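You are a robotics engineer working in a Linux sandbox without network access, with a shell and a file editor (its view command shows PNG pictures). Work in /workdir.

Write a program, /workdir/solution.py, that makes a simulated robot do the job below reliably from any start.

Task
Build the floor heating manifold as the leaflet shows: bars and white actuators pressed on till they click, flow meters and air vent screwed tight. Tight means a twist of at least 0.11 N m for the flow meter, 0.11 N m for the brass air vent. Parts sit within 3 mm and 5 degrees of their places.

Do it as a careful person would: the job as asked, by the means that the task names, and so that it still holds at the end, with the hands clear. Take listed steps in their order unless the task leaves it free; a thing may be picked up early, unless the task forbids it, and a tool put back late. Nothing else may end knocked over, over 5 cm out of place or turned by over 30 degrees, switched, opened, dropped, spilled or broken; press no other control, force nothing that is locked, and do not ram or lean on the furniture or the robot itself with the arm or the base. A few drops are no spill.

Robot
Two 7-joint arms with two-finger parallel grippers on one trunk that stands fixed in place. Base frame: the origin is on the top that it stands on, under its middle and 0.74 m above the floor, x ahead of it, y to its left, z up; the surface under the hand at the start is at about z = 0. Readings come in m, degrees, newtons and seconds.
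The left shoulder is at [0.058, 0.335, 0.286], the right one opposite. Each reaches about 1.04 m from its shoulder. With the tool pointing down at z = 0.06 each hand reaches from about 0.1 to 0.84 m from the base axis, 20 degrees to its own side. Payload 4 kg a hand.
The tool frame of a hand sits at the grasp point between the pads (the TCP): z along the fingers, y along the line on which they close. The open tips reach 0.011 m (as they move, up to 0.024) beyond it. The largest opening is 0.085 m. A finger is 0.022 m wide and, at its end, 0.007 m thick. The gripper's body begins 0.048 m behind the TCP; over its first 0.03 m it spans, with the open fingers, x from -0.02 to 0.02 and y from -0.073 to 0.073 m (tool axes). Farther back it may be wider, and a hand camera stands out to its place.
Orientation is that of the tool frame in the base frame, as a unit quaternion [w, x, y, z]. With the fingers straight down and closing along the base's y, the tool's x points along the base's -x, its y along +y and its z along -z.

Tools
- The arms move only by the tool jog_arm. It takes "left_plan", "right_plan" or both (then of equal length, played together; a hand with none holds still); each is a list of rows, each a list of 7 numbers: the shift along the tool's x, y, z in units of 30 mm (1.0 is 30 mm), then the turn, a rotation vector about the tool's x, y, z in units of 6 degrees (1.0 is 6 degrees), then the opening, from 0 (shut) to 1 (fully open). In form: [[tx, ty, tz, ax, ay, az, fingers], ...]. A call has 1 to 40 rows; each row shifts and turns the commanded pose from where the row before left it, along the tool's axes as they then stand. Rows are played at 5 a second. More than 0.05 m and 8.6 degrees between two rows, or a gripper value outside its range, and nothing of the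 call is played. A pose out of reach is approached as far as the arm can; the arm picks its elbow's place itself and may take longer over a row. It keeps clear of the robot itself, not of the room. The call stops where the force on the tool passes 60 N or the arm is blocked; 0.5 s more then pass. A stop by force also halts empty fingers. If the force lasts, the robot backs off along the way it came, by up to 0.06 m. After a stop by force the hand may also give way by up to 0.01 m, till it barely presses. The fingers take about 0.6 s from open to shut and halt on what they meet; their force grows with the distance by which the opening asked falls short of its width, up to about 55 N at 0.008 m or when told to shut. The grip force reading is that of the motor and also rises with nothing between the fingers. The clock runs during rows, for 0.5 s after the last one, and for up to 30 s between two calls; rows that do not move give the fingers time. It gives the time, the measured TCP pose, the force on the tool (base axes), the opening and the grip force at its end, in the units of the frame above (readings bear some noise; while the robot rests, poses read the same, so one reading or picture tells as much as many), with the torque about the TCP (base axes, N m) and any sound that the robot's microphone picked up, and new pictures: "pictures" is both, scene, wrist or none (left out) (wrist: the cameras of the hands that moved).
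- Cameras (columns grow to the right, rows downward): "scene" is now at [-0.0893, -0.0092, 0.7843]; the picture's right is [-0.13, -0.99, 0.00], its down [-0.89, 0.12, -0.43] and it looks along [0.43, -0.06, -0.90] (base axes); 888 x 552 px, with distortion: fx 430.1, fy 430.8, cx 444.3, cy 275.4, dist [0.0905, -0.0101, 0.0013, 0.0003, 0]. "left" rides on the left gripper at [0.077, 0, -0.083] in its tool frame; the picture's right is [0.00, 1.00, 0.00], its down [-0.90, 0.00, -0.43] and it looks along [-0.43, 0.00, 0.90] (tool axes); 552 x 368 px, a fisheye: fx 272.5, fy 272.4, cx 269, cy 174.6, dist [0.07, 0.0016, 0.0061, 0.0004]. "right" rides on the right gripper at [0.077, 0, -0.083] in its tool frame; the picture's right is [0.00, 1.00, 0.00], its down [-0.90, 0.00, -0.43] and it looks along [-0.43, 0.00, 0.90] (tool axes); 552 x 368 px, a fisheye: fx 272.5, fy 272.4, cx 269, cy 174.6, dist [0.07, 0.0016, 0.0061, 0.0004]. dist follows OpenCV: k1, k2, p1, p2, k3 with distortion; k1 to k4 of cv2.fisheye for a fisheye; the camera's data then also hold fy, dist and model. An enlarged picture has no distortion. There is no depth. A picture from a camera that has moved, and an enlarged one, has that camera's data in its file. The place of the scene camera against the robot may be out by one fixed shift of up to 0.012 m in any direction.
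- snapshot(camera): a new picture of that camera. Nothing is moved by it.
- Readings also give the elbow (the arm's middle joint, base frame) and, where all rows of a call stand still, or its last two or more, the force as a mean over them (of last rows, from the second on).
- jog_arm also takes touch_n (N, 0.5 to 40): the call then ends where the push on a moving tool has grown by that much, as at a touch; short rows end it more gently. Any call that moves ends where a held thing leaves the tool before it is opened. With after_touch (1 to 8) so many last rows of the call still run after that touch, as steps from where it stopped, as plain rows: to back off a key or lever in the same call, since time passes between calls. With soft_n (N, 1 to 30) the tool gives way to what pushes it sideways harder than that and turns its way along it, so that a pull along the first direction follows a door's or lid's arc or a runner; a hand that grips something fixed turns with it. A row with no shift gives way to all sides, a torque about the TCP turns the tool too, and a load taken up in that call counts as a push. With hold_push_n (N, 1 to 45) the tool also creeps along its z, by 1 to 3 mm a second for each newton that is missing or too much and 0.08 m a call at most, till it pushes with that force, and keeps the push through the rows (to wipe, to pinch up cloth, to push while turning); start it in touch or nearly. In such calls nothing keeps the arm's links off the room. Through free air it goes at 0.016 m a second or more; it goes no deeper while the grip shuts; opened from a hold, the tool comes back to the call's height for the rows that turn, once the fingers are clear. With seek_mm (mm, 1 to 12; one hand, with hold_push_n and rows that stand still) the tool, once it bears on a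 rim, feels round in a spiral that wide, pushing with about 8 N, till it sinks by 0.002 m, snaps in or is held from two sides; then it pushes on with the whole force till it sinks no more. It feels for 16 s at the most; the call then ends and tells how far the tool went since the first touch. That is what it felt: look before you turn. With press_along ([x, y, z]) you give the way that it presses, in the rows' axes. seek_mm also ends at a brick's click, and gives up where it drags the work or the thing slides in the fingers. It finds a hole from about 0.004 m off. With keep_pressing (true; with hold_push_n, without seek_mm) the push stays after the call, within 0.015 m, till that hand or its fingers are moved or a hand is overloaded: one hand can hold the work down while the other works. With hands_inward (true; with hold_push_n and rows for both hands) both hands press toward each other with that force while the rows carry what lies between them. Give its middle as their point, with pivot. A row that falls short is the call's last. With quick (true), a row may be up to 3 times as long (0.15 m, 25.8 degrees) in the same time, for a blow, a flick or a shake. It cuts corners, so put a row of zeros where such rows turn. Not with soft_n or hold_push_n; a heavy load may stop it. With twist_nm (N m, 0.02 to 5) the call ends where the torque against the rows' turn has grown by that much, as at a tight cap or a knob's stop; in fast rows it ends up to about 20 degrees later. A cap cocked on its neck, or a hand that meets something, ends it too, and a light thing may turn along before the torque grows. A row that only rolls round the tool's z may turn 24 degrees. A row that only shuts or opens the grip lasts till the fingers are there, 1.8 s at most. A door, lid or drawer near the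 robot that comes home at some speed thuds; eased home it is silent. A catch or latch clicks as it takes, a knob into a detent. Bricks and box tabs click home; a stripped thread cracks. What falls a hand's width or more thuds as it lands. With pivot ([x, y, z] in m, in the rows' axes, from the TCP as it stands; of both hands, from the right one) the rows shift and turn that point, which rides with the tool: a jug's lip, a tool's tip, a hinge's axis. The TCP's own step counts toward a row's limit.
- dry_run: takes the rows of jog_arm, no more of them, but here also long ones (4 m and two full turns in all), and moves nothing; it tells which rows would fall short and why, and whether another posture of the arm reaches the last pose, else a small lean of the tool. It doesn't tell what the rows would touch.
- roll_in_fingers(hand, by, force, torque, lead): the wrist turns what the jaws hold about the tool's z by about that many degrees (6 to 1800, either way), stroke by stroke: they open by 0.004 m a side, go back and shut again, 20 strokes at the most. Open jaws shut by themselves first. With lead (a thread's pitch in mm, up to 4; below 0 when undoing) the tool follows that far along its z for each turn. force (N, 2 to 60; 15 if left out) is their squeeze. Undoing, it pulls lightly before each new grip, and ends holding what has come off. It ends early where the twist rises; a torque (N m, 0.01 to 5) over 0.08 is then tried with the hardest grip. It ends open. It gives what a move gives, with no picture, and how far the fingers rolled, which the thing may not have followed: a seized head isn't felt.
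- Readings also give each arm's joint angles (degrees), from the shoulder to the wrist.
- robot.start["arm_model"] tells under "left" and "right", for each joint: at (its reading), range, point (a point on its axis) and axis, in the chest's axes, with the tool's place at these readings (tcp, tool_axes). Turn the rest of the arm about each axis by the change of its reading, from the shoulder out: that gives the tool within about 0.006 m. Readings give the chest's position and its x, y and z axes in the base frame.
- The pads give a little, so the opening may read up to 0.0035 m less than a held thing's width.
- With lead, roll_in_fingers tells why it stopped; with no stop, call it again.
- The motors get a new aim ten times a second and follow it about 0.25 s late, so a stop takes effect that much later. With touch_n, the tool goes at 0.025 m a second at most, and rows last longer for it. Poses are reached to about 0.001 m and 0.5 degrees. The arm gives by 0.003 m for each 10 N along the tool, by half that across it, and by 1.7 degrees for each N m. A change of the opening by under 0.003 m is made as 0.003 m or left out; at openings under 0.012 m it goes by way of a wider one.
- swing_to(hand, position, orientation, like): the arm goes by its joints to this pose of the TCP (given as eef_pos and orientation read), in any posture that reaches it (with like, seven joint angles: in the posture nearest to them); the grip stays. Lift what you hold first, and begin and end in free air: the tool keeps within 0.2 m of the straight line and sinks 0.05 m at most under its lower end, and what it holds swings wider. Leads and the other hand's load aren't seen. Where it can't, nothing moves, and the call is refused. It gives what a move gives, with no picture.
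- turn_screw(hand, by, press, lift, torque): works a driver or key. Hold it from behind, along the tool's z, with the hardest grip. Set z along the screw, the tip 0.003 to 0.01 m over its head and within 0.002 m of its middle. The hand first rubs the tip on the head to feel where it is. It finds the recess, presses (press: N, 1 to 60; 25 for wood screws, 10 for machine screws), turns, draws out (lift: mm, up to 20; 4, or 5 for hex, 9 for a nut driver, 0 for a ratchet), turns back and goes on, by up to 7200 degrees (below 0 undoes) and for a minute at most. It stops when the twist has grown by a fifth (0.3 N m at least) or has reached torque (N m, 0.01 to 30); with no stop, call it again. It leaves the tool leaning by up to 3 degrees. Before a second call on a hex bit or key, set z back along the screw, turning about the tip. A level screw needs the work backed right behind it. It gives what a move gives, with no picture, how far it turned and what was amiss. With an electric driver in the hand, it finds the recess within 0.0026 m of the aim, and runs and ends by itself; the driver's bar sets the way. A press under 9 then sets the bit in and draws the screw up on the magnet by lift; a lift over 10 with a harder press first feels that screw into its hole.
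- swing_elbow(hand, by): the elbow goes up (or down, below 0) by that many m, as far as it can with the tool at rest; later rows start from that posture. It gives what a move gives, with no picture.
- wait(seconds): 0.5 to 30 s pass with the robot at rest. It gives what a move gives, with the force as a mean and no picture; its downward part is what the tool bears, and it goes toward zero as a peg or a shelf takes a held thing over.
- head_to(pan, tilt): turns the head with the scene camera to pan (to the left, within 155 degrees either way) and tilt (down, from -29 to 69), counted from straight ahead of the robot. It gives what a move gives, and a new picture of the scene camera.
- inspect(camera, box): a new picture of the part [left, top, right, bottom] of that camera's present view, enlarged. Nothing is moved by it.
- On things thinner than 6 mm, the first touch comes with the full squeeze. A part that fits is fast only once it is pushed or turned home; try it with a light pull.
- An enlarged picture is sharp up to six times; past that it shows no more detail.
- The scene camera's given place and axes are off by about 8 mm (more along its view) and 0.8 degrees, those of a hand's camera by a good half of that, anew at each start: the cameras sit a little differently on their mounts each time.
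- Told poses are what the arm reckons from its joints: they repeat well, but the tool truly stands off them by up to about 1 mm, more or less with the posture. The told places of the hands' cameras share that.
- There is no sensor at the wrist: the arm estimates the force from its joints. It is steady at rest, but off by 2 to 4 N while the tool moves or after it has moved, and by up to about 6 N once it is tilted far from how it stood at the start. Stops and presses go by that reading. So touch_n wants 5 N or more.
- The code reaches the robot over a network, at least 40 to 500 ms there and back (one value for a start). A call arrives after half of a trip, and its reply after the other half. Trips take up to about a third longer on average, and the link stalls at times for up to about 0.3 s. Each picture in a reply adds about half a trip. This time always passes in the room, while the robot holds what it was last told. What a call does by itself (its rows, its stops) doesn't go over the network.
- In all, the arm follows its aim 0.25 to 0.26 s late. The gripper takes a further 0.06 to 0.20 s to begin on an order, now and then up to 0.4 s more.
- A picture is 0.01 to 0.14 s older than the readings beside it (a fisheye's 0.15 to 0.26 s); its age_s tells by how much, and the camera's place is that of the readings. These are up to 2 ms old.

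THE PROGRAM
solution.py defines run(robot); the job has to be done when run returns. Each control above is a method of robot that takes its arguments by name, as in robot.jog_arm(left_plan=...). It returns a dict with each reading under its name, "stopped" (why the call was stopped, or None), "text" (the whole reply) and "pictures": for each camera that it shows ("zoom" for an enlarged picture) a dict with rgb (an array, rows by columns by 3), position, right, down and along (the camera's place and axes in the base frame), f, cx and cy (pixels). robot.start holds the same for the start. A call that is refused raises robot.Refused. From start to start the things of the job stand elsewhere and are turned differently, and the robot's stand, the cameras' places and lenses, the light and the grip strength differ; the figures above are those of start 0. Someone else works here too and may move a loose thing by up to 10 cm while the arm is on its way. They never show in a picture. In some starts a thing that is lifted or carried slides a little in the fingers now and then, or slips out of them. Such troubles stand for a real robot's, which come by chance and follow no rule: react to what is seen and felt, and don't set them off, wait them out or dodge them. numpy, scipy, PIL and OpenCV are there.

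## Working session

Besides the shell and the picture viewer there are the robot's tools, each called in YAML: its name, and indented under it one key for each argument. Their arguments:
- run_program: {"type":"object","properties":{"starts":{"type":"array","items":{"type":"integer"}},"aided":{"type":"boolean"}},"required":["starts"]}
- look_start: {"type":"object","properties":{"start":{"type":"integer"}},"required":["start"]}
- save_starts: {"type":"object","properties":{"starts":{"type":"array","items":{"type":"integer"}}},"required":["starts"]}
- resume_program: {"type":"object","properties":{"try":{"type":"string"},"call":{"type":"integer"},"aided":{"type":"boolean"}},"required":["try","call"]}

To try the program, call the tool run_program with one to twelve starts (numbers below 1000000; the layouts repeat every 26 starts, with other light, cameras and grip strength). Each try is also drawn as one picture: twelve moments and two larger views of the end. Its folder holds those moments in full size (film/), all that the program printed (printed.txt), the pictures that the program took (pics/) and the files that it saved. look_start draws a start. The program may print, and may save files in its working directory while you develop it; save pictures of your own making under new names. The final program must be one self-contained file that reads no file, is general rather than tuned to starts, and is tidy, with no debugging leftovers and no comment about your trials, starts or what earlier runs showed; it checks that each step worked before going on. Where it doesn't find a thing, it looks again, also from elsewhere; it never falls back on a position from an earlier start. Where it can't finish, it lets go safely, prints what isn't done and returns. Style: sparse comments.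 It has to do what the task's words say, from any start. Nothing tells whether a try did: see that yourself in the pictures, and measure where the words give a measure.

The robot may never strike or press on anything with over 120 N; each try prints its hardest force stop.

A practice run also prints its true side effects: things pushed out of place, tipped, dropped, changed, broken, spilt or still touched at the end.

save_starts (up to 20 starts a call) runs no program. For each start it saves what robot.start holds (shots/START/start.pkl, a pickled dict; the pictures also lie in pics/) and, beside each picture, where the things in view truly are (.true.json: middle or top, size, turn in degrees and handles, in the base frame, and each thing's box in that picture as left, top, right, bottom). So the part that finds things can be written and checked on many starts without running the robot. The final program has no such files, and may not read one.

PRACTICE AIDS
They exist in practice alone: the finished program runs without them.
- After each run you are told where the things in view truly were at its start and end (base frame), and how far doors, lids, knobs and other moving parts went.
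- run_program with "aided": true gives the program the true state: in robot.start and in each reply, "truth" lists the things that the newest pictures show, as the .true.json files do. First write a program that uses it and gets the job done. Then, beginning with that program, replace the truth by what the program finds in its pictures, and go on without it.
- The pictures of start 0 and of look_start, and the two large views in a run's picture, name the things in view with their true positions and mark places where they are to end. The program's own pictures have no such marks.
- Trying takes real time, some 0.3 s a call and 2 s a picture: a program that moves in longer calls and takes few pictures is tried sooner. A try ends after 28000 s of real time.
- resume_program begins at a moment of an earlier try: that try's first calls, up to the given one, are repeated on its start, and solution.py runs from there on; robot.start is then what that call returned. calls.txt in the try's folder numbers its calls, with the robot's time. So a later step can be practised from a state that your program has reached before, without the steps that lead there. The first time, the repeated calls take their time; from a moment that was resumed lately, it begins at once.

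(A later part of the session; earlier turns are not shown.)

```bash
cd /workdir; sed -n 1,380p dev/p7_job.py
```

```text
# ---------------------------------------------------------------- the work place

LOOKOUTS = [(0.3, 0), (0.25, -0.5), (0.25, 0.5), (0.1, -0.25), (0.1, 0.25), (0.5, -0.45), (0.5, 0.4), (0, -0.5), (0, 0.5)]


class Thing:
    """A loose part as last seen; close tells that a hand's camera saw it from near by."""

    def __init__(self, kind, T, score, close):
        self.kind, self.T, self.score, self.close = kind, T, score, close

    @property
    def middle(self):
        return apply(self.T, self.kind.middle)

    @property
    def upright(self):
        return self.T[2, 2] > 0.75

    @property
    def body(self):
        return self.kind.solids, self.T

    def overlaps(self, bodies, share=0):
        core = self.kind.middle + 0.6 * (self.kind.skin - self.kind.middle)
        return np.mean(clearance(apply(self.T, core)[:, None], 0, bodies) < 0) > share


class Bench:
    """What is known of the work place, and the ways to look at it and to move about in it."""

    def __init__(self, robot):
        self.link = Link(robot)
        self.hands = [Hand(self.link, side) for side in ('left', 'right')]
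        self.scene_correction = np.eye(4)
        self.edge = self.leaflet = self.board = self.lost = None
        self.fitted, self.loose, self.examined = [], [], []
        self.attempt = 0

    def other(self, hand):
        return self.hands[hand is self.hands[0]]

    @property
    def middle(self):
        """The y of the table's middle."""
        return self.edge - 0.625 if self.edge else self.board[1, 3]

    def mast(self):
        return mast_solids(self.link.state['head pan, tilt'][0]), np.eye(4)

    def manifold(self):
        return [] if self.board is None else [(BOARD.solids, self.board), *((kind.solids, self.board @ seat) for kind, seat in self.fitted)]

    def obstacles(self, without=None):
        wall = max((self.edge or 0) / MM + 60, 435)
        room = [Box(NONE, (680, 1000), (-1500, 1500), (0, 1500)), Box(NONE, (-1000, 1000), (wall, wall + 400), (0, 1500)),
                Box(NONE, (-220, 0), (-90, 90), (520, 900))]
        if self.leaflet is None:
            room.append(Box(NONE, (400, 700), (-700, 450), (0, 280)))
        leaflet = [] if self.leaflet is None else [(LEAFLET_HULL, self.leaflet)]
        return [(room, np.eye(4)), self.mast(), *leaflet, *self.manifold(), *(thing.body for thing in self.loose if thing is not without)]

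    def mover(self, hand, width=None, without=None, beside=None):
        """A planner for this hand, with the other one where it is, or as given."""
        other = self.other(hand)
        beside = [*other.bodies(), *other.load()] if beside is None else beside
        load = apply(hand.held, hand.kind.skin) if hand.kind else np.zeros((0, 3))
        return Mover(hand.arm, [*self.obstacles(without), *beside], hand.width if width is None else width, load)

    def aside(self, hand):
        """The bodies of the other arm when it is parked."""
        other = self.other(hand)
        return other.bodies(other.home)

    def ranked(self, hand, ways):
        """The ways in, as cost, goal index and posture, the best first; chance varies the choice after a failure."""
        index, Q, cost = ways
        cost = cost + hand.effort(Q) + 0.7 * self.attempt * RANDOM.random(index.max(initial=0) + 1)[index]
        return [(cost[k], index[k], Q[k]) for k in np.argsort(cost)]

    def travel(self, hand, ways):
        """Takes the arm to the best of the ranked postures that it finds a route to, and gives its goal's index."""
        found = self.mover(hand).first_route(hand.q, ways, 0.1 * self.attempt)
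        if not found:
            raise Trouble(f'no way was found for the {hand.side} hand')
        for waypoint in found[1]:
            hand.swing(waypoint)
        return found[0]

    def park(self, hand):
        if hand.home is None:
            goals = [pose([0.4, 0.32 * hand.sign, 0.66], frame(EX - EZ, -EY) @ turn(EZ, roll)) for roll in (0, -45, 45, -90, 90, 180)]
            self.travel(hand, self.ranked(hand, self.mover(hand).ways_in(goals, range(len(goals)))))
            hand.home = hand.q
        elif np.abs(hand.q - hand.home).max() > 20 or gap(hand.T, hand.arm.fk(hand.home))[0] > 0.02:
            self.travel(hand, [(0, 0, hand.home)])

    def view(self, hand=None, target=None, radius=0):
        """A new view from a hand's camera, or else from the scene camera."""
        picture = hand.picture(target, radius) if hand else self.link.call('snapshot', camera='scene')['pictures']['scene']
        robot = [self.mast()]
        for each in self.hands:
            arm, gripper = each.bodies()
            robot += [arm, (gripper[0][:2] + gripper[0][6:], gripper[1]) if each is hand else gripper]
        view = View(picture, hand.correction if hand else self.scene_correction, robot)
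        if self.board is not None:
            view.tell_brass_from([(BOARD.solids[:1], self.board)])
        return view

    def go_and_see(self, target, distance, hands=None, lean=0, heading=None, unlike=()):
        """Aims a hand's camera at the target from that far, and from another side than these views; gives that hand."""
        screens = [self.mast(), *self.manifold()[1:], *([(LEAFLET.solids, self.leaflet)] if self.leaflet is not None else [])]
        plans = []
        for hand in hands or self.hands:
            poses, leans, headings = map(np.array, zip(*viewpoints(target, hand.mount[:3, 3], distance)))
            costs = np.abs(leans - lean) / 25 + (0 if heading is None else np.abs((headings - heading + 180) % 360 - 180) / 15)
            eyes = carried(poses, hand.mount[None, :3, 3])[:, 0]
            costs += 4 * (cast(screens, target + 0.02 * EZ, unit(eyes - target))[0] < distance)
            costs += sum(3 * ramp(unit(eyes - target) @ unit(view.eye - target), 0.6, 0.95) for view in unlike)
            mover = self.mover(hand, beside=self.aside(hand))
            if ways := self.ranked(hand, mover.ways_in(poses, costs, most=30)):
                plans.append((ways[0][0] + 2 * np.linalg.norm(hand.arm.shoulder - target), hand, mover, ways))
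        for _, hand, mover, ways in sorted(plans, key=lambda plan: plan[0]):
            if mover.first_route(hand.q, ways, detours=0):
                self.park(self.other(hand))
                self.travel(hand, ways)
                return hand
        raise Trouble('there is no way to look there')

    def on_table(self, point):
        return -0.12 < point[0] < 0.72 and (self.edge is None or self.edge - 1.27 < point[1] < self.edge + 0.02)

    def on_board(self, point, margin=0):
        return (np.abs(apply(inverse(self.board), point)[:2]) < np.add([0.095, 0.15], margin)).all()

    def spot(self, view, kind, hidden):
        """Everything in the view that may be of this kind, the likeliest first."""
        found = []
        for colour, at in kind.spots:
            for uv in blobs(view, (view.colours[colour] > 0.5) & ~hidden, apply(kind.rests[0], at)[2], kind.area)[:8]:
                point = view.at_height(uv, 0.03)
                if self.on_table(point):
                    score, T = recognise(view, kind, colour, at, uv, 0.012 * (kind in PARTS and self.on_board(point)))
                    if T is not None:
                        found.append(Thing(kind, T, score, view.pixel(point) < 0.75 * MM + kind.size / 400))
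        return sorted(found, key=lambda thing: -thing.score)

    def observe(self, view):
        """Brings the list of loose parts up to date with the view, and gives the view back."""
        fixed = [*self.manifold(), (LEAFLET.solids, self.leaflet), *(body for hand in self.hands for body in hand.load())]
        hidden = view.cover([*view.robot, *fixed[1:], (BOARD.solids[3:], self.board)], 2 * MM)
        unseen = [thing for thing in self.loose if rate(view, thing.kind, thing.T, fixed)[1] < 0.7]
        hidden |= view.cover([thing.body for thing in unseen if thing.close], 3 * MM)
        seen = []
        for group in ((RED_BAR, BLUE_BAR), (METER,), (ACTUATOR, VENT)):
            wanted = [kind for kind in group if self.missing(kind)]
            for thing in sorted((thing for kind in wanted for thing in self.spot(view, kind, hidden)), key=lambda thing: -thing.score):
                # From afar, the shine of the steel on the board looks much like a white part.
                least = max(LEAST[thing.kind], 0.4 - 0.02 * self.attempt if thing.close else 0.42 * self.on_board(thing.middle, 0.01))
                if thing.score > least and not thing.overlaps([*fixed, *(other.body for other in seen)]):
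                    thing.close &= rate(view, thing.kind, thing.T)[1] > 0.7
                    seen.append(thing)
            hidden |= view.cover([thing.body for thing in seen], 3 * MM)
        self.loose = seen + [thing for thing in unseen if not thing.overlaps([other.body for other in seen])]
        return view

    def strays(self, view, kind):
        """Patches in the view that have this kind's colour and that nothing known accounts for."""
        colour = kind.spots[0][0]
        mask, alike = view.colours[colour] > 0.5, (colour,)
        if colour == WHITE:
            # In the shade on the board, white is known only by not being wood.
            mask |= view.cover([(BOARD.solids[:1], self.board)], -4 * MM) & (view.colours[WOOD] < 0.2)
            alike = WHITE, STEEL, GLASS, GREY, RED, BLUE, DARK, HOLE
        known = [*self.manifold(), *(thing.body for thing in self.loose if thing.kind is not kind or thing.close)]
        known = [([solid for solid in solids if solid.colour % SHADE in alike], T) for solids, T in known]
        mask &= ~view.cover([*view.robot, (LEAFLET.solids, self.leaflet), *known], 3 * MM)
        spots = blobs(view, mask, 0.03, kind.area)
        return [uv for uv, point in zip(spots, view.at_height(spots, 0.03)) if self.on_table(point) and point[0] > 0]

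    def missing(self, kind):
        return sum(each is kind for each, _ in STEPS) - sum(each is kind for each, _ in self.fitted)

    def survey_room(self, view):
        self.edge = left_edge(view) or self.edge
        hidden = view.cover(view.robot, 0)
        for kind, name in ((BOARD, 'board'), (LEAFLET, 'leaflet')):
            found = self.spot(view, kind, hidden)
            if found and found[0].score > LEAST[kind]:
                setattr(self, name, found[0].T)

    def calibrate(self, hand, doubt):
        """Works out how the hand's camera truly sits, and the board's place (known to doubt mm), from four sides."""
        views = []
        for heading, distance in ((0, 0.33), (90, 0.21), (180, 0.21), (-90, 0.33)):
            middle = apply(self.board, BOARD.middle)
            self.go_and_see(middle, distance, [hand], 20, heading)
            views.append(self.view(hand, middle, 0.56 * distance))
            if len(views) == 1 and doubt > 3:
                self.board = search(views, BOARD, [self.board], grid(30, 2), 2 * MM)[0][1]
            self.board = fit(views, BOARD, self.board, [doubt, doubt, 0, 0, 0, doubt / 5], [12, 9, 6, 4, 2.5, 1.5, 1], lens=[4, 4, 4, 0.5, 0.5, 0.5])
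            hand.correction = inverse(views[0].told) @ views[0].T
        if min(rate(view, BOARD, self.board)[0] for view in views) < LEAST[BOARD]:
            raise Trouble(f'the views of the {hand.side} camera do not agree on the board')

    def set_up(self):
        self.edge = left_edge(self.view())
        for hand in self.hands:
            hand.line(shifted(hand.T, max(0, 0.41 - hand.T[2, 3]) * EZ))
        for hand in self.hands:
            self.park(hand)
        self.link.call('head_to', pan=0, tilt=62)
        scene = self.view()
        self.survey_room(scene)
        if self.board is None or self.leaflet is None:
            raise Trouble('the board or the leaflet is not to be seen')
        rough = self.board
        for hand, doubt in zip(self.hands, (10, 1)):
            self.calibrate(hand, doubt)
        self.park(self.hands[1])
        scene = self.view()
        scene.T = self.board @ inverse(rough) @ scene.T
        fit([scene], BOARD, self.board, np.zeros(6), [10, 6, 4, 3], lens=[8, 8, 8, 0.6, 0.6, 0.6])
        self.scene_correction = inverse(scene.told) @ scene.T
        self.survey_leaflet(scene)
        self.observe(scene)

    def survey_leaflet(self, view):
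        found = self.spot(view, LEAFLET, view.cover(view.robot, 0))
        if found and found[0].score > LEAST[LEAFLET]:
            self.leaflet = found[0].T

    def look_over(self, place=None, distance=0.4):
        """Observes the place with a hand's camera, or else the whole table with the scene camera; gives that view."""
        if place is not None:
            with contextlib.suppress(Trouble):
                return self.observe(self.view(self.go_and_see(place, distance)))
        for hand in self.hands:
            self.park(hand)
        return self.observe(self.view())

    def examine(self, kind, point):
        """The part that lies askew near the point, as views from three sides have it, or None."""
        views, reach, found = [], 2 * kind.size + 0.02, [(0, None)]
        for lean in (0, 38, 38):
            views.append(self.view(self.go_and_see(point, 0.17 + 0.7 * reach, lean=lean, unlike=views), point, reach))
        for k, view in enumerate(views):
            for uv in self.strays(view, kind)[:2]:
                if max(score for score, _ in found) < 0.65:
                    found.append(recognise_askew(views[k:] + views[:k], kind, uv, self.manifold()))
        score, T = max(found, key=lambda item: item[0])
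        if score < max(LEAST[kind] + 0.05, 0.42) or Thing(kind, T, score, True).overlaps(self.manifold(), 0.1):
            return None
        self.loose = [thing for thing in self.loose if not thing.overlaps([(kind.solids, T)])] + [Thing(kind, T, score, True)]
        return self.loose[-1]

    def follow_up(self, view, kind):
        """A part of that kind behind one of the stray patches in the view, or None."""
        points = [view.at_height(uv, 0.03) for uv in self.strays(view, kind)]
        for point in sorted(points, key=lambda point: np.linalg.norm(point - self.board[:3, 3]))[:2]:
            if all(np.linalg.norm(point - other) > 0.04 for other in self.examined):
                self.examined.append(point)
                with contextlib.suppress(Trouble):
                    if thing := self.examine(kind, point):
                        return thing
        return None

    def confirm(self, thing, heading):
        """The part as it is seen from near by, or None if it is not there."""
        self.loose.remove(thing)
        hand = self.go_and_see(thing.middle, 0.2 + thing.kind.size, heading=heading)
        for radius in (0.06, 0.14):
            view = self.observe(self.view(hand, thing.middle, thing.kind.size + radius))
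            near = {np.linalg.norm(each.middle - thing.middle): each for each in self.loose if each.kind is thing.kind and each.close}
            if near and min(near) < radius + 0.04:
                return near[min(near)]
        return self.follow_up(view, thing.kind)

    def check_board(self):
        """Looks closely at whatever seemed from afar to lie on the board, where it would be in the way."""
        for thing in [thing for thing in self.loose if not thing.close and self.on_board(thing.middle, 0.01)]:
            if thing in self.loose:
                with contextlib.suppress(Trouble):
                    self.confirm(thing, None)

    def find(self, kind):
        """A loose part of that kind, freshly seen from near by. It looks from ever more places till there is one."""
        view, self.examined = None, []
        if self.lost is not None:
            known, place, self.lost = [thing.middle for thing in self.loose], self.lost * [1, 1, 0], None
            view = self.look_over(place, 0.33)
            new = [thing for thing in self.loose if thing.kind is kind and all(np.linalg.norm(thing.middle - point) > 0.02 for point in known)]
            for thing in new:
                thing.score += 1
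            if not new and (thing := self.follow_up(view, kind)):
                return thing
        places = [np.array([x, self.middle + y, 0]) for x, y in LOOKOUTS]
        for place in [None, *places, None, None]:
            for heading in (None, *RANDOM.uniform(0, 360, 3)):
                if things := [thing for thing in self.loose if thing.kind is kind]:
                    thing = max(things, key=lambda thing: thing.score + 0.15 * thing.close + 0.2 * self.attempt * RANDOM.random())
                    if thing := self.confirm(thing, heading):
                        return thing
            if view and (thing := self.follow_up(view, kind)):
                return thing
            view = self.look_over(place)
        raise Trouble(f'no {kind.name} is to be found')


# ---------------------------------------------------------------- the job

def seat(row, along, height):
    return pose([row * 0.047, -along * MM, height * MM], turn(EZ, -90))


STEPS = [(RED_BAR, seat(1, 0, 51)), (BLUE_BAR, seat(-1, 0, 51)), *((METER, seat(1, x, 66.5)) for x in (-50, 0, 50)),
         (VENT, seat(1, 102, 66.5)), *((ACTUATOR, seat(-1, x, 66)) for x in (-50, 0, 50))]
LEAST = {BOARD: 0.33, LEAFLET: 0.3, RED_BAR: 0.45, BLUE_BAR: 0.45, METER: 0.42, VENT: 0.45, ACTUATOR: 0.25}
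SCREWED = (METER, VENT)
HOVER = 0.035
REST = {RED_BAR: 1.5, BLUE_BAR: 1.5, METER: 7.5, VENT: 7.5, ACTUATOR: 2}


def from_above(goals):
    """The vias of a way in that comes along the fingers and ends as steeply as it can with the part between them."""
    ups = [unit(EZ - G[2, 1] * G[:3, 1]) for G in goals]
    return np.array([[0.035 * up - 0.075 * G[:3, 2], 0.03 * up] for G, up in zip(goals, ups)]).reshape(-1, 2, 3)


class Job(Bench):
    """Of the part of the present step: whether it has been at its seat, how far it was rolled there, and whether it came tight."""

    at_seat, rolled, tight = False, 0, False

    def holder(self):
        return next((hand for hand in self.hands if hand.kind), None)

    def check_held(self, hand, more=()):
        """Measures where the part sits in the fingers, with the hand's own camera and any further views."""
        kind, tool = hand.kind, hand.T
        T, axes = tool @ hand.held, tool[:3, :3]
        views = [self.view(hand, apply(T, kind.middle), kind.size + 0.045), *more]
        pivot, down = tool @ pose(EZ * (tips(hand.width) - 0.012)), unit(axes[2, 1] * axes[:, 1] - EZ)
        tilts = range(-64, 65, 4) if more else range(-16, 17, 4)
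        slid = [pivot @ turned(EY, tilt) @ inverse(pivot) @ shifted(T, by * MM * down) for tilt in tilts for by in (0, 6)]
        starts = [T]
        for view in views:
            offsets = grid(7.5, 1.5, unit(np.cross(axes[:, 1], pivot[:3, 3] - view.eye)), axes[:, 1] / 6)
            starts += [start for _, start in search([view], kind, slid, offsets, 1.5 * MM, view.robot, best=1)]
        kept = fit(views, kind, T, [1.2, 0.6, 1.2, 0.4, 1.5, 0.4], [2.5, 1.5, 1, 0.8], axes=axes)

        def merit(found):
            # Seen from its end, a part has few edges to bear it out.
            edges = [sum(len(outline(kind.solids, each, view.eye, kind.step)[0]) for view in views) for each in (found, T)]
            score = np.mean([rate(view, kind, found)[0] for view in views]) * min(1, edges[0] / edges[1]) ** 0.7
            return score - 0.25 * min(apart(kind, found, T) / kind.size, 0.5) + 0.03 * (found is kept)

        T = max([kept, *(fit(views, kind, start, [4, 0.7, 4, 0.5, 4, 0.5], [4, 3, 2, 1.2, 0.8], axes=axes) for start in starts)], key=merit)
        if merit(T) < 0.15:
            raise Trouble(f'the {kind.name} cannot be made out in the fingers')
        hand.held = inverse(tool) @ T
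        return views[0]

    def approach(self, hand, thing, grasp, vias):
        """Goes in by the vias, following the part with the camera."""
        for via in vias:
            hand.line(shifted(thing.T @ grasp, via))
            hand.mark()
            view = self.view(hand, thing.middle, thing.kind.size + 0.03)
            if rate(view, thing.kind, thing.T, self.manifold())[1] < 0.2:
                continue
            T = fit([view], thing.kind, thing.T, [3, 3, 0, 0, 0, 3], [5, 3, 2, 1.2], self.manifold())
            if rate(view, thing.kind, T, self.manifold())[0] < 0.7 * LEAST[thing.kind] or apart(thing.kind, T, thing.T) > 8 * MM:
                thing.close = False
                raise Trouble(f'the {thing.kind.name} is not where it was')
            thing.T = T

    def plan_grip(self, thing, choices, roll, fitters):
```

```bash
cd /workdir; sed -n 380,743p dev/p7_job.py
```

```text
    def plan_grip(self, thing, choices, roll, fitters):
        """For each hand and opening that allow some of the choices: the cost, the hand, these choices and their ways in."""
        plans = []
        for hand, opening in itertools.product(self.hands, {choice[2] for choice in choices}):
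            some = [choice for choice in choices if choice[2] == opening]
            goals, costs = [choice[0] for choice in some], [choice[3] for choice in some]
            mover = self.mover(hand, opening, thing, self.aside(hand))
            if ways := self.ranked(hand, mover.ways_in(goals, costs, from_above(goals), roll)):
                detour = 0 if (hand if thing.upright else self.other(hand)) in fitters else 5
                plans.append((ways[0][0] + np.linalg.norm(hand.arm.shoulder - thing.middle) + detour, hand, some, ways))
        return plans

    def shove(self, thing, bodies):
        """Slides the part to a roomier place with shut fingers, if there is a way."""
        choices = pushes(thing.kind, thing.T, bodies)
        goals, costs = [shifted(G, shift) for G, shift, _ in choices], [cost for _, _, cost in choices]
        vias = np.array([[-shift - 0.11 * G[:3, 2], -shift, -shift * 2 / 3, -shift / 3] for G, shift, _ in choices]).reshape(-1, 4, 3)
        for hand in sorted(self.hands, key=lambda hand: np.linalg.norm(hand.arm.shoulder - thing.middle)):
            ways = self.ranked(hand, self.mover(hand, 0, thing, self.aside(hand)).ways_in(goals, costs, vias))
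            if self.mover(hand, 0, beside=self.aside(hand)).first_route(hand.q, ways):
                self.park(self.other(hand))
                hand.fingers(0)
                G, shift, _ = choices[self.travel(hand, ways)]
                for goal in (G, shifted(G, shift)):
                    hand.mark()
                    if hand.touch(goal, 14):
                        break
                thing.T, thing.close = shifted(thing.T, (hand.T - G)[:3, 3] * [1, 1, 0]), False
                return hand.back_out()

    def grip(self, thing, fitters, roll=0):
        """Shuts a hand on the part where it lies, if possible so that it gets to one of the fitters, and gives that hand."""
        kind, bodies = thing.kind, [*self.obstacles(thing), *(foot_body(hand.arm) for hand in self.hands)]
        handy = handy_grasps(kind, thing.T, bodies)
        plans = self.plan_grip(thing, handy, roll, fitters)
        if thing in self.loose and all(plan[0] > 6 for plan in plans):
            plans += self.plan_grip(thing, spare_grasps(kind, thing.T, bodies), roll, self.hands)
        if self.attempt % 3 == 2 and thing in self.loose:
            plans = [plan for plan in plans if plan[0] < 11]
        for _, hand, some, ways in sorted(plans, key=lambda plan: plan[0]):
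            if self.mover(hand, some[0][2], beside=self.aside(hand)).first_route(hand.q, ways):
                break
        else:
            if thing in self.loose:
                self.shove(thing, bodies)
            raise Trouble(f'there was no way to grip the {kind.name}')
        self.park(self.other(hand))
        hand.fingers(some[0][2])
        G, width, _, _ = some[self.travel(hand, ways)]
        grasp, from_top = inverse(thing.T) @ G, thing.upright and any(G is choice[0] for choice in handy)
        self.approach(hand, thing, grasp, from_above([G])[0])
        G = thing.T @ grasp
        if hand.touch(G, 10) and gap(hand.T, G)[0] > 3 * MM:
            raise Trouble(f'the fingers met something over the {kind.name}')
        hand.take(kind, inverse(grasp), width, from_top)
        self.loose = [each for each in self.loose if each is not thing]
        places = np.linspace(hand.trail[-1], hand.trail[0], 9)
        free = self.mover(hand).tool_gap(np.array([pose(place, G[:3, :3]) for place in places])) > TRANSIT
        hand.trail[0] = places[free.argmax() if free.any() else -1]
        return hand

    def free_places(self, height, room):
        """Places over the table with their costs; the dearest are those over the board."""
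        points = np.array([(x, y, height) for x in (0.22, 0.28, 0.34) for y in self.middle + np.arange(-0.45, 0.46, 0.05)])
        outside = np.abs(apply(inverse(self.board), points)[:, 1]) - 0.15
        return points, 2.5 * ramp(outside, room, 0) + (points[:, 1] / 0.3) ** 2

    def offers(self, giver, B, cost, opening):
        """Postures in which the giver can hold the part out to the other hand, whose tool is to come to B, with costs."""
        taker = self.other(giver)
        places = [(point, extra + (z - 0.11) / 0.04 + np.linalg.norm(point - giver.T[:3, 3]))
                  for z in (0.11, 0.14, 0.2, 0.26) for point, extra in zip(*self.free_places(z, 0.06))]
        poses, costs = map(np.array, zip(*sorted(meetings(B, taker.sign, places), key=lambda item: item[1])[:500]))
        index, Q, totals = self.mover(giver, beside=self.aside(giver)).ways_in(poses, costs + cost, -0.07 * poses[:, None, :3, 2], most=160)
        totals += giver.effort(Q)
        best = list({index[k]: k for k in np.argsort(-totals)}.values())
        poses, Q, goals = poses[index[best]], Q[best], poses[index[best]] @ B
        ways = self.ranked(taker, self.mover(taker, opening, beside=[]).ways_in(goals, totals[best], -0.09 * goals[:, None, :3, 2]))
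        found = {}
        for total, k, goal in ways[:150:2]:
            if k not in found and len(found) < 8:
                q = giver.arm.track(Q[[k]], poses[k], 12)[0][0]
                mover = self.mover(taker, opening, beside=[*giver.bodies(q), (giver.kind.solids, poses[k] @ giver.held)])
                if mover.gap(np.array([goal]))[0] > TRANSIT and mover.first_route(taker.home, [(0, 0, goal)], detours=0):
                    found[k] = total, 0, q
        return list(found.values())

    def hand_over(self, giver):
        """Passes the part to the other hand, which takes it from its top; gives that hand, or None if it cannot be done."""
        taker, kind = self.other(giver), giver.kind
        opening = kind.top_width + 16 * MM
        offers = [offer for B, cost in takings(kind, giver.held)[:2] for offer in self.offers(giver, B, cost, opening)]
        if not offers:
            return None
        self.park(taker)
        self.travel(giver, sorted(offers, key=lambda offer: offer[0]))
        self.check_held(giver)
        choices = takings(kind, giver.held)
        goals = np.array([giver.T @ B for B, _ in choices]).reshape(-1, 4, 4)
        taker.fingers(opening)
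        ways = self.mover(taker, beside=giver.bodies()).ways_in(goals, [cost for _, cost in choices], -0.09 * goals[:, None, :3, 2])
        grasp = inverse(giver.held) @ choices[self.travel(taker, self.ranked(taker, ways))][0]
        taker.mark()
        taker.line(giver.T @ giver.held @ grasp @ pose(-0.045 * EZ))
        before = giver.held
        self.check_held(giver, [self.view(taker, apply(giver.T @ giver.held, kind.middle), kind.size + 0.02)])
        if apart(kind, before, giver.held) > (5 * MM if kind.spins else 10 * MM):
            raise Trouble(f'the {kind.name} has slid in the fingers')
        G = giver.T @ giver.held @ grasp
        taker.line(G @ pose(-0.03 * EZ))
        if taker.touch(G, 10) and gap(taker.T, G)[0] > 3 * MM:
            raise Trouble(f'the hands met over the {kind.name}')
        giver.check_load()
        held = inverse(grasp)
        taker.take(kind, pose(held[:3, 3], frame(held[:3, 2], EY)) if kind.spins else held, kind.top_width, True)
        taker.trail.clear()
        giver.mark(-0.07 * giver.T[:3, 2])
        giver.let_go(14 * MM)
        giver.back_out()
        self.park(giver)
        return taker

    def ways_down(self, hand):
        """Tool poses that lay the held part on the table, well away from other things and within the reach of both hands,
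        and the ranked ways to them."""
        choices = itertools.product(layings(hand.kind, hand.held, hand.width), range(0, 360, 30), self.free_places(0, 0.1)[0])
        goals, costs = map(np.array, zip(*((pose(point) @ turned(EZ, yaw) @ G, cost + (point[1] / 0.25) ** 2)
                                           for (G, cost), yaw, point in choices)))
        bodies = [*self.obstacles(), *(body for each in self.hands for body in each.bodies(each.home))]
        rooms = clearance(carried(goals @ hand.held, hand.kind.skin[::13]), 0, bodies, 0.07)
        goals, costs = goals[rooms > 0.015], (costs - 50 * rooms)[rooms > 0.015]
        mover = self.mover(hand, hand.width + 12 * MM)
        return goals, self.ranked(hand, mover.ways_in(shifted(goals, 2 * MM * EZ), costs, from_above(goals)))

    def put_down(self, hand):
        self.park(self.other(hand))
        goals, ways = self.ways_down(hand)
        G = goals[self.travel(hand, ways)]
        hand.mark()
        hand.line(shifted(G, 0.03 * EZ))
        self.lower(hand, G)

    def lower(self, hand, G):
        """Lets the held part down towards that pose of the tool till it rests, and lets go of it."""
        hand.mark()
        hand.touch(shifted(G, -4 * MM * EZ), 7)
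        self.loose.append(Thing(hand.kind, G @ hand.held, 2, False))
        hand.let_go(12 * MM)
        hand.back_out()

    def ways_to_seat(self, hand, kind, held, seat):
        """The poses that the part may take on its seat, and the ranked ways of this hand to bring it there."""
        seats = [seat @ turned(EZ, a) for a in (range(0, 360, 30) if kind.spins else [0])]
        goals = [self.board @ each @ inverse(held) for each in seats]
        mover = Mover(hand.arm, [*self.obstacles(), *self.aside(hand)], kind.top_width + 10 * MM, apply(held, kind.skin))
        return seats, self.ranked(hand, mover.ways_in(goals, np.zeros(len(goals)), [0.07 * EZ, HOVER * EZ], 180 * (kind in SCREWED)))

    def fetch(self, kind, seat):
        """A hand that holds a part of that kind from its top and can reach the seat."""
        if self.holder() and self.attempt % 3 == 2:
            self.put_down(self.holder())
        if not self.holder():
            self.check_board()
        costs = [min((way[0] for G, _ in fitting_grasps(kind, [EY])[:2] for way in self.ways_to_seat(hand, kind, inverse(G), seat)[1]),
                     default=np.inf) for hand in self.hands]
        fitters = [hand for hand, cost in zip(self.hands, costs) if cost < min(costs) + 1.5]
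        for _ in range(4):
            hand = self.holder() or self.grip(self.find(kind), fitters)
            hand.back_out()
            if abs(hand.held[1, 2 * kind.spins]) < 0.1:
                self.check_held(hand)
                if not hand.ready and self.other(hand) in fitters:
                    hand = self.hand_over(hand) or hand
                if hand.ready and self.ways_to_seat(hand, kind, hand.held, seat)[1]:
                    return hand
            self.put_down(hand)
        raise Trouble(f'the {kind.name} cannot be taken in a way that suits its fitting')

    def refit_board(self, view, others=()):
        """The board's pose as this view has it, by all that is built on it."""
        whole = Kind('manifold', [solid for solids, T in self.manifold() for solid in moved(solids, inverse(self.board) @ T)], [], [], 0, 4)
        return fit([view], whole, self.board, [1.5, 1.5, 1, 0.1, 0.1, 0.3], [3, 2, 1.2, 0.8], [*others, *(thing.body for thing in self.loose)])

    def set_on(self, hand, seat):
        """Lowers the part onto its seat till it touches, and gives the seat's pose as the hand's camera has it."""
        kind = hand.kind
        seats, ways = self.ways_to_seat(hand, kind, hand.held, seat)
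        self.park(self.other(hand))
        self.at_seat, self.rolled, self.tight, self.link.clicked = True, 0, False, False
        seat = seats[self.travel(hand, ways)]
        hand.mark()
        self.check_held(hand)
        target = self.board @ seat
        for _ in range(4):
            hand.line(shifted(target, HOVER * EZ) @ inverse(hand.held))
            view = self.check_held(hand)
            target = self.refit_board(view, hand.load()) @ seat
            if apart(kind, hand.T @ hand.held, shifted(target, HOVER * EZ)) < (2 if kind.spins else 5) * MM:
                break
        hand.line(shifted(target, (REST[kind] + 8) * MM * EZ) @ inverse(hand.held), 0.01)
        hand.touch(shifted(target, (REST[kind] - 7) * MM * EZ) @ inverse(hand.held), 8)
        if self.height(hand, target) > REST[kind] + 3:
            hand.hold(15, seek_mm=4)
            hand.relax()
        if self.height(hand, target) > REST[kind] + (4 if kind.spins else 11):
            raise Trouble(f'the {kind.name} stands {self.height(hand, target):.0f} mm over its seat')
        return target

    @staticmethod
    def height(hand, target):
        return ((hand.T @ hand.held)[2, 3] - target[2, 3]) / MM

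    def press(self, hand):
        """Presses down till there is a click, and tells whether there was one."""
        if not self.link.clicked:
            hand.hold(45)
        for _ in range(14):
            if not self.link.clicked and hand.reading('wrist_force')[2] < 54:
                hand.play([shifted(hand.T, -2 * MM * EZ)])
        hand.relax()
        return self.link.clicked

    def press_again(self, seat):
        """Presses with shut fingers on whatever stands highest over the seat."""
        points = np.vstack([apply(each, kind.skin) for kind, each in self.fitted])
        top = points[np.linalg.norm(points[:, :2] - seat[:2, 3], axis=1) < 0.02, 2].max()
        goals = [self.board @ pose([*seat[:2, 3], top + tips(0) + 8 * MM], frame(-EZ, turn(EZ, a) @ EY)) for a in range(0, 360, 45)]
        hand = min(self.hands, key=lambda hand: abs(np.linalg.norm((hand.arm.shoulder - goals[0][:3, 3])[:2]) - 0.45))
        self.park(self.other(hand))
        hand.fingers(0)
        G = goals[self.travel(hand, self.ranked(hand, self.mover(hand).ways_in(goals, np.zeros(len(goals)), [0.05 * EZ])))]
        hand.mark()
        hand.touch(shifted(G, -14 * MM * EZ), 8)
        self.link.clicked = False
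        self.press(hand)
        hand.back_out()

    def make_good(self):
        """If a part has been heard to pop out since it was pressed on, presses them all home again till it clicks."""
        pressed = [seat for kind, seat in self.fitted if kind not in SCREWED]
        for seat in pressed:
            if self.link.clicks < len(pressed):
                self.press_again(seat)
        self.link.clicks = len(pressed)

    def start_thread(self, hand, target):
        """Gives the held part its first turn about its own axis, then sets the open hand true over it."""
        start = hand.T
        axis = pose((start @ hand.held)[:3, 3])
        hand.play([axis @ turned(EZ, -a) @ inverse(axis) @ start for a in range(7, 141, 7)], hold_push_n=8)
        hand.relax()
        true = pose([*target[:2, 3], hand.T[2, 3] + 2 * MM], frame(-EZ, start[:3, 1]))
        hand.let_go(9 * MM)
        hand.line(true)

    def roll(self, hand, by, **options):
        """Rolls the part in the fingers, and tells whether it held the torque asked for."""
        hand.kind = None
        reply = self.link.call('roll_in_fingers', hand=hand.side, by=by, lead=np.copysign(2, by), force=25, **options)
        hand.opening = hand.width
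        if hand.width < 0.01:
            raise Trouble('the fingers found nothing to turn')
        self.rolled += np.copysign(reply['fingers rolled'], by)
        return 'torque asked for' in str(reply['stopped'])

    def tighten(self, hand, kind):
        """Screws the part on till it holds the torque at the end of its thread; where it jams sooner, it is eased back."""
        for _ in range(6):
            if self.roll(hand, 720, torque=0.2):
                self.tight = self.rolled > 750
                if self.tight:
                    return
                self.roll(hand, -120)
        raise Trouble(f'the {kind.name} does not come tight')

    def on_seat(self, kind, seat):
        """The part that a hand's camera sees standing on that seat, or None."""
        middle = apply(self.board @ seat, kind.middle)
        view = self.view(self.go_and_see(middle, 0.25, lean=38), middle, kind.size + 0.08)
        view.T = self.board @ inverse(self.refit_board(view)) @ view.T
        fits = [fit([view], kind, shifted(self.board @ seat, lift * MM * EZ), [0.7, 0.7, 3, 1, 1, 0.5], [4, 3, 2, 1.2, 0.8], self.manifold())
                for lift in (0, REST[kind])]
        score, T = max(((rate(view, kind, T, self.manifold())[0], T) for T in fits), key=lambda item: item[0])
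        lift = np.clip((T - self.board @ seat)[2, 3], 0, REST[kind] * MM)
        return Thing(kind, shifted(self.board @ seat, lift * EZ), score, True) if score > 0.45 else None

    def fasten(self, kind, seat):
        """Brings a part onto the seat, or takes up the one that was left loose there, and makes it fast."""
        standing = self.on_seat(kind, seat) if self.at_seat and not self.holder() else None
        if standing:
            hand = self.grip(standing, self.hands, 180 * (kind in SCREWED))
        else:
            hand = self.fetch(kind, seat)
            target = self.set_on(hand, seat)
            if kind in SCREWED:
                self.start_thread(hand, target)
        hand.trail.clear()
        hand.mark(0.075 * EZ)
        if kind in SCREWED:
            self.tighten(hand, kind)
        elif not self.press(hand):
            raise Trouble(f'the {kind.name} did not click')
        hand.let_go(11 * MM)
        hand.back_out()

    def is_fast(self, kind):
        return self.at_seat and (self.tight if kind in SCREWED else self.link.clicked)

    def build(self):
        """Does the next step."""
        kind, seat = STEPS[len(self.fitted)]
        if not self.is_fast(kind):
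            self.fasten(kind, seat)
        if not self.is_fast(kind):
            raise Trouble(f'the {kind.name} came loose again')
        self.fitted.append((kind, seat))
        self.at_seat = False

    def recover(self):
        """Opens the hands that carry nothing, and brings both into free air."""
        for hand in sorted(self.hands, key=lambda hand: bool(hand.kind)):
            if not hand.kind and hand.opening == 0:
                hand.let_go(11 * MM)
            hand.back_out()

    def persist(self, name, step, tries):
        """Tries a step till it works, and tells whether it did. A slip does not count against the way that was tried."""
        self.attempt = 0
        for _ in range(3 * tries):
            try:
                self.recover()
                step()
                return True
            except Dropped as slip:
                print(f'{name}: {slip}')
                self.lost = slip.place
            except (Trouble, ValueError, ArithmeticError, IndexError, cv2.error) as trouble:
                print(f'{name}: {trouble}')
                self.attempt += 1
                if self.attempt == tries:
                    break
        return False

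    def finish(self):
        for hand in self.hands:
            if hand.kind and self.attempt < 2:
                self.put_down(hand)
            elif hand.kind:
                self.lower(hand, shifted(hand.T, -apply(hand.T @ hand.held, hand.kind.skin)[:, 2].min() * EZ))
        for hand in self.hands:
            self.park(hand)


def run(robot):
    job = Job(robot)
    if job.persist('looking round', job.set_up, 3):
        for kind, _ in STEPS:
            if not (job.persist(kind.name, job.build, 8) and job.persist('pressing home again', job.make_good, 3)):
                break
    job.persist('clearing the hands', job.finish, 4)
    left = [kind.name for kind, _ in STEPS[len(job.fitted):]]
    if job.link.clicks < sum(kind not in SCREWED for kind, _ in job.fitted):
        left.append('a part that has popped out again')
    print('Not fitted: ' + ', '.join(left) if left else 'The manifold is built.')
```

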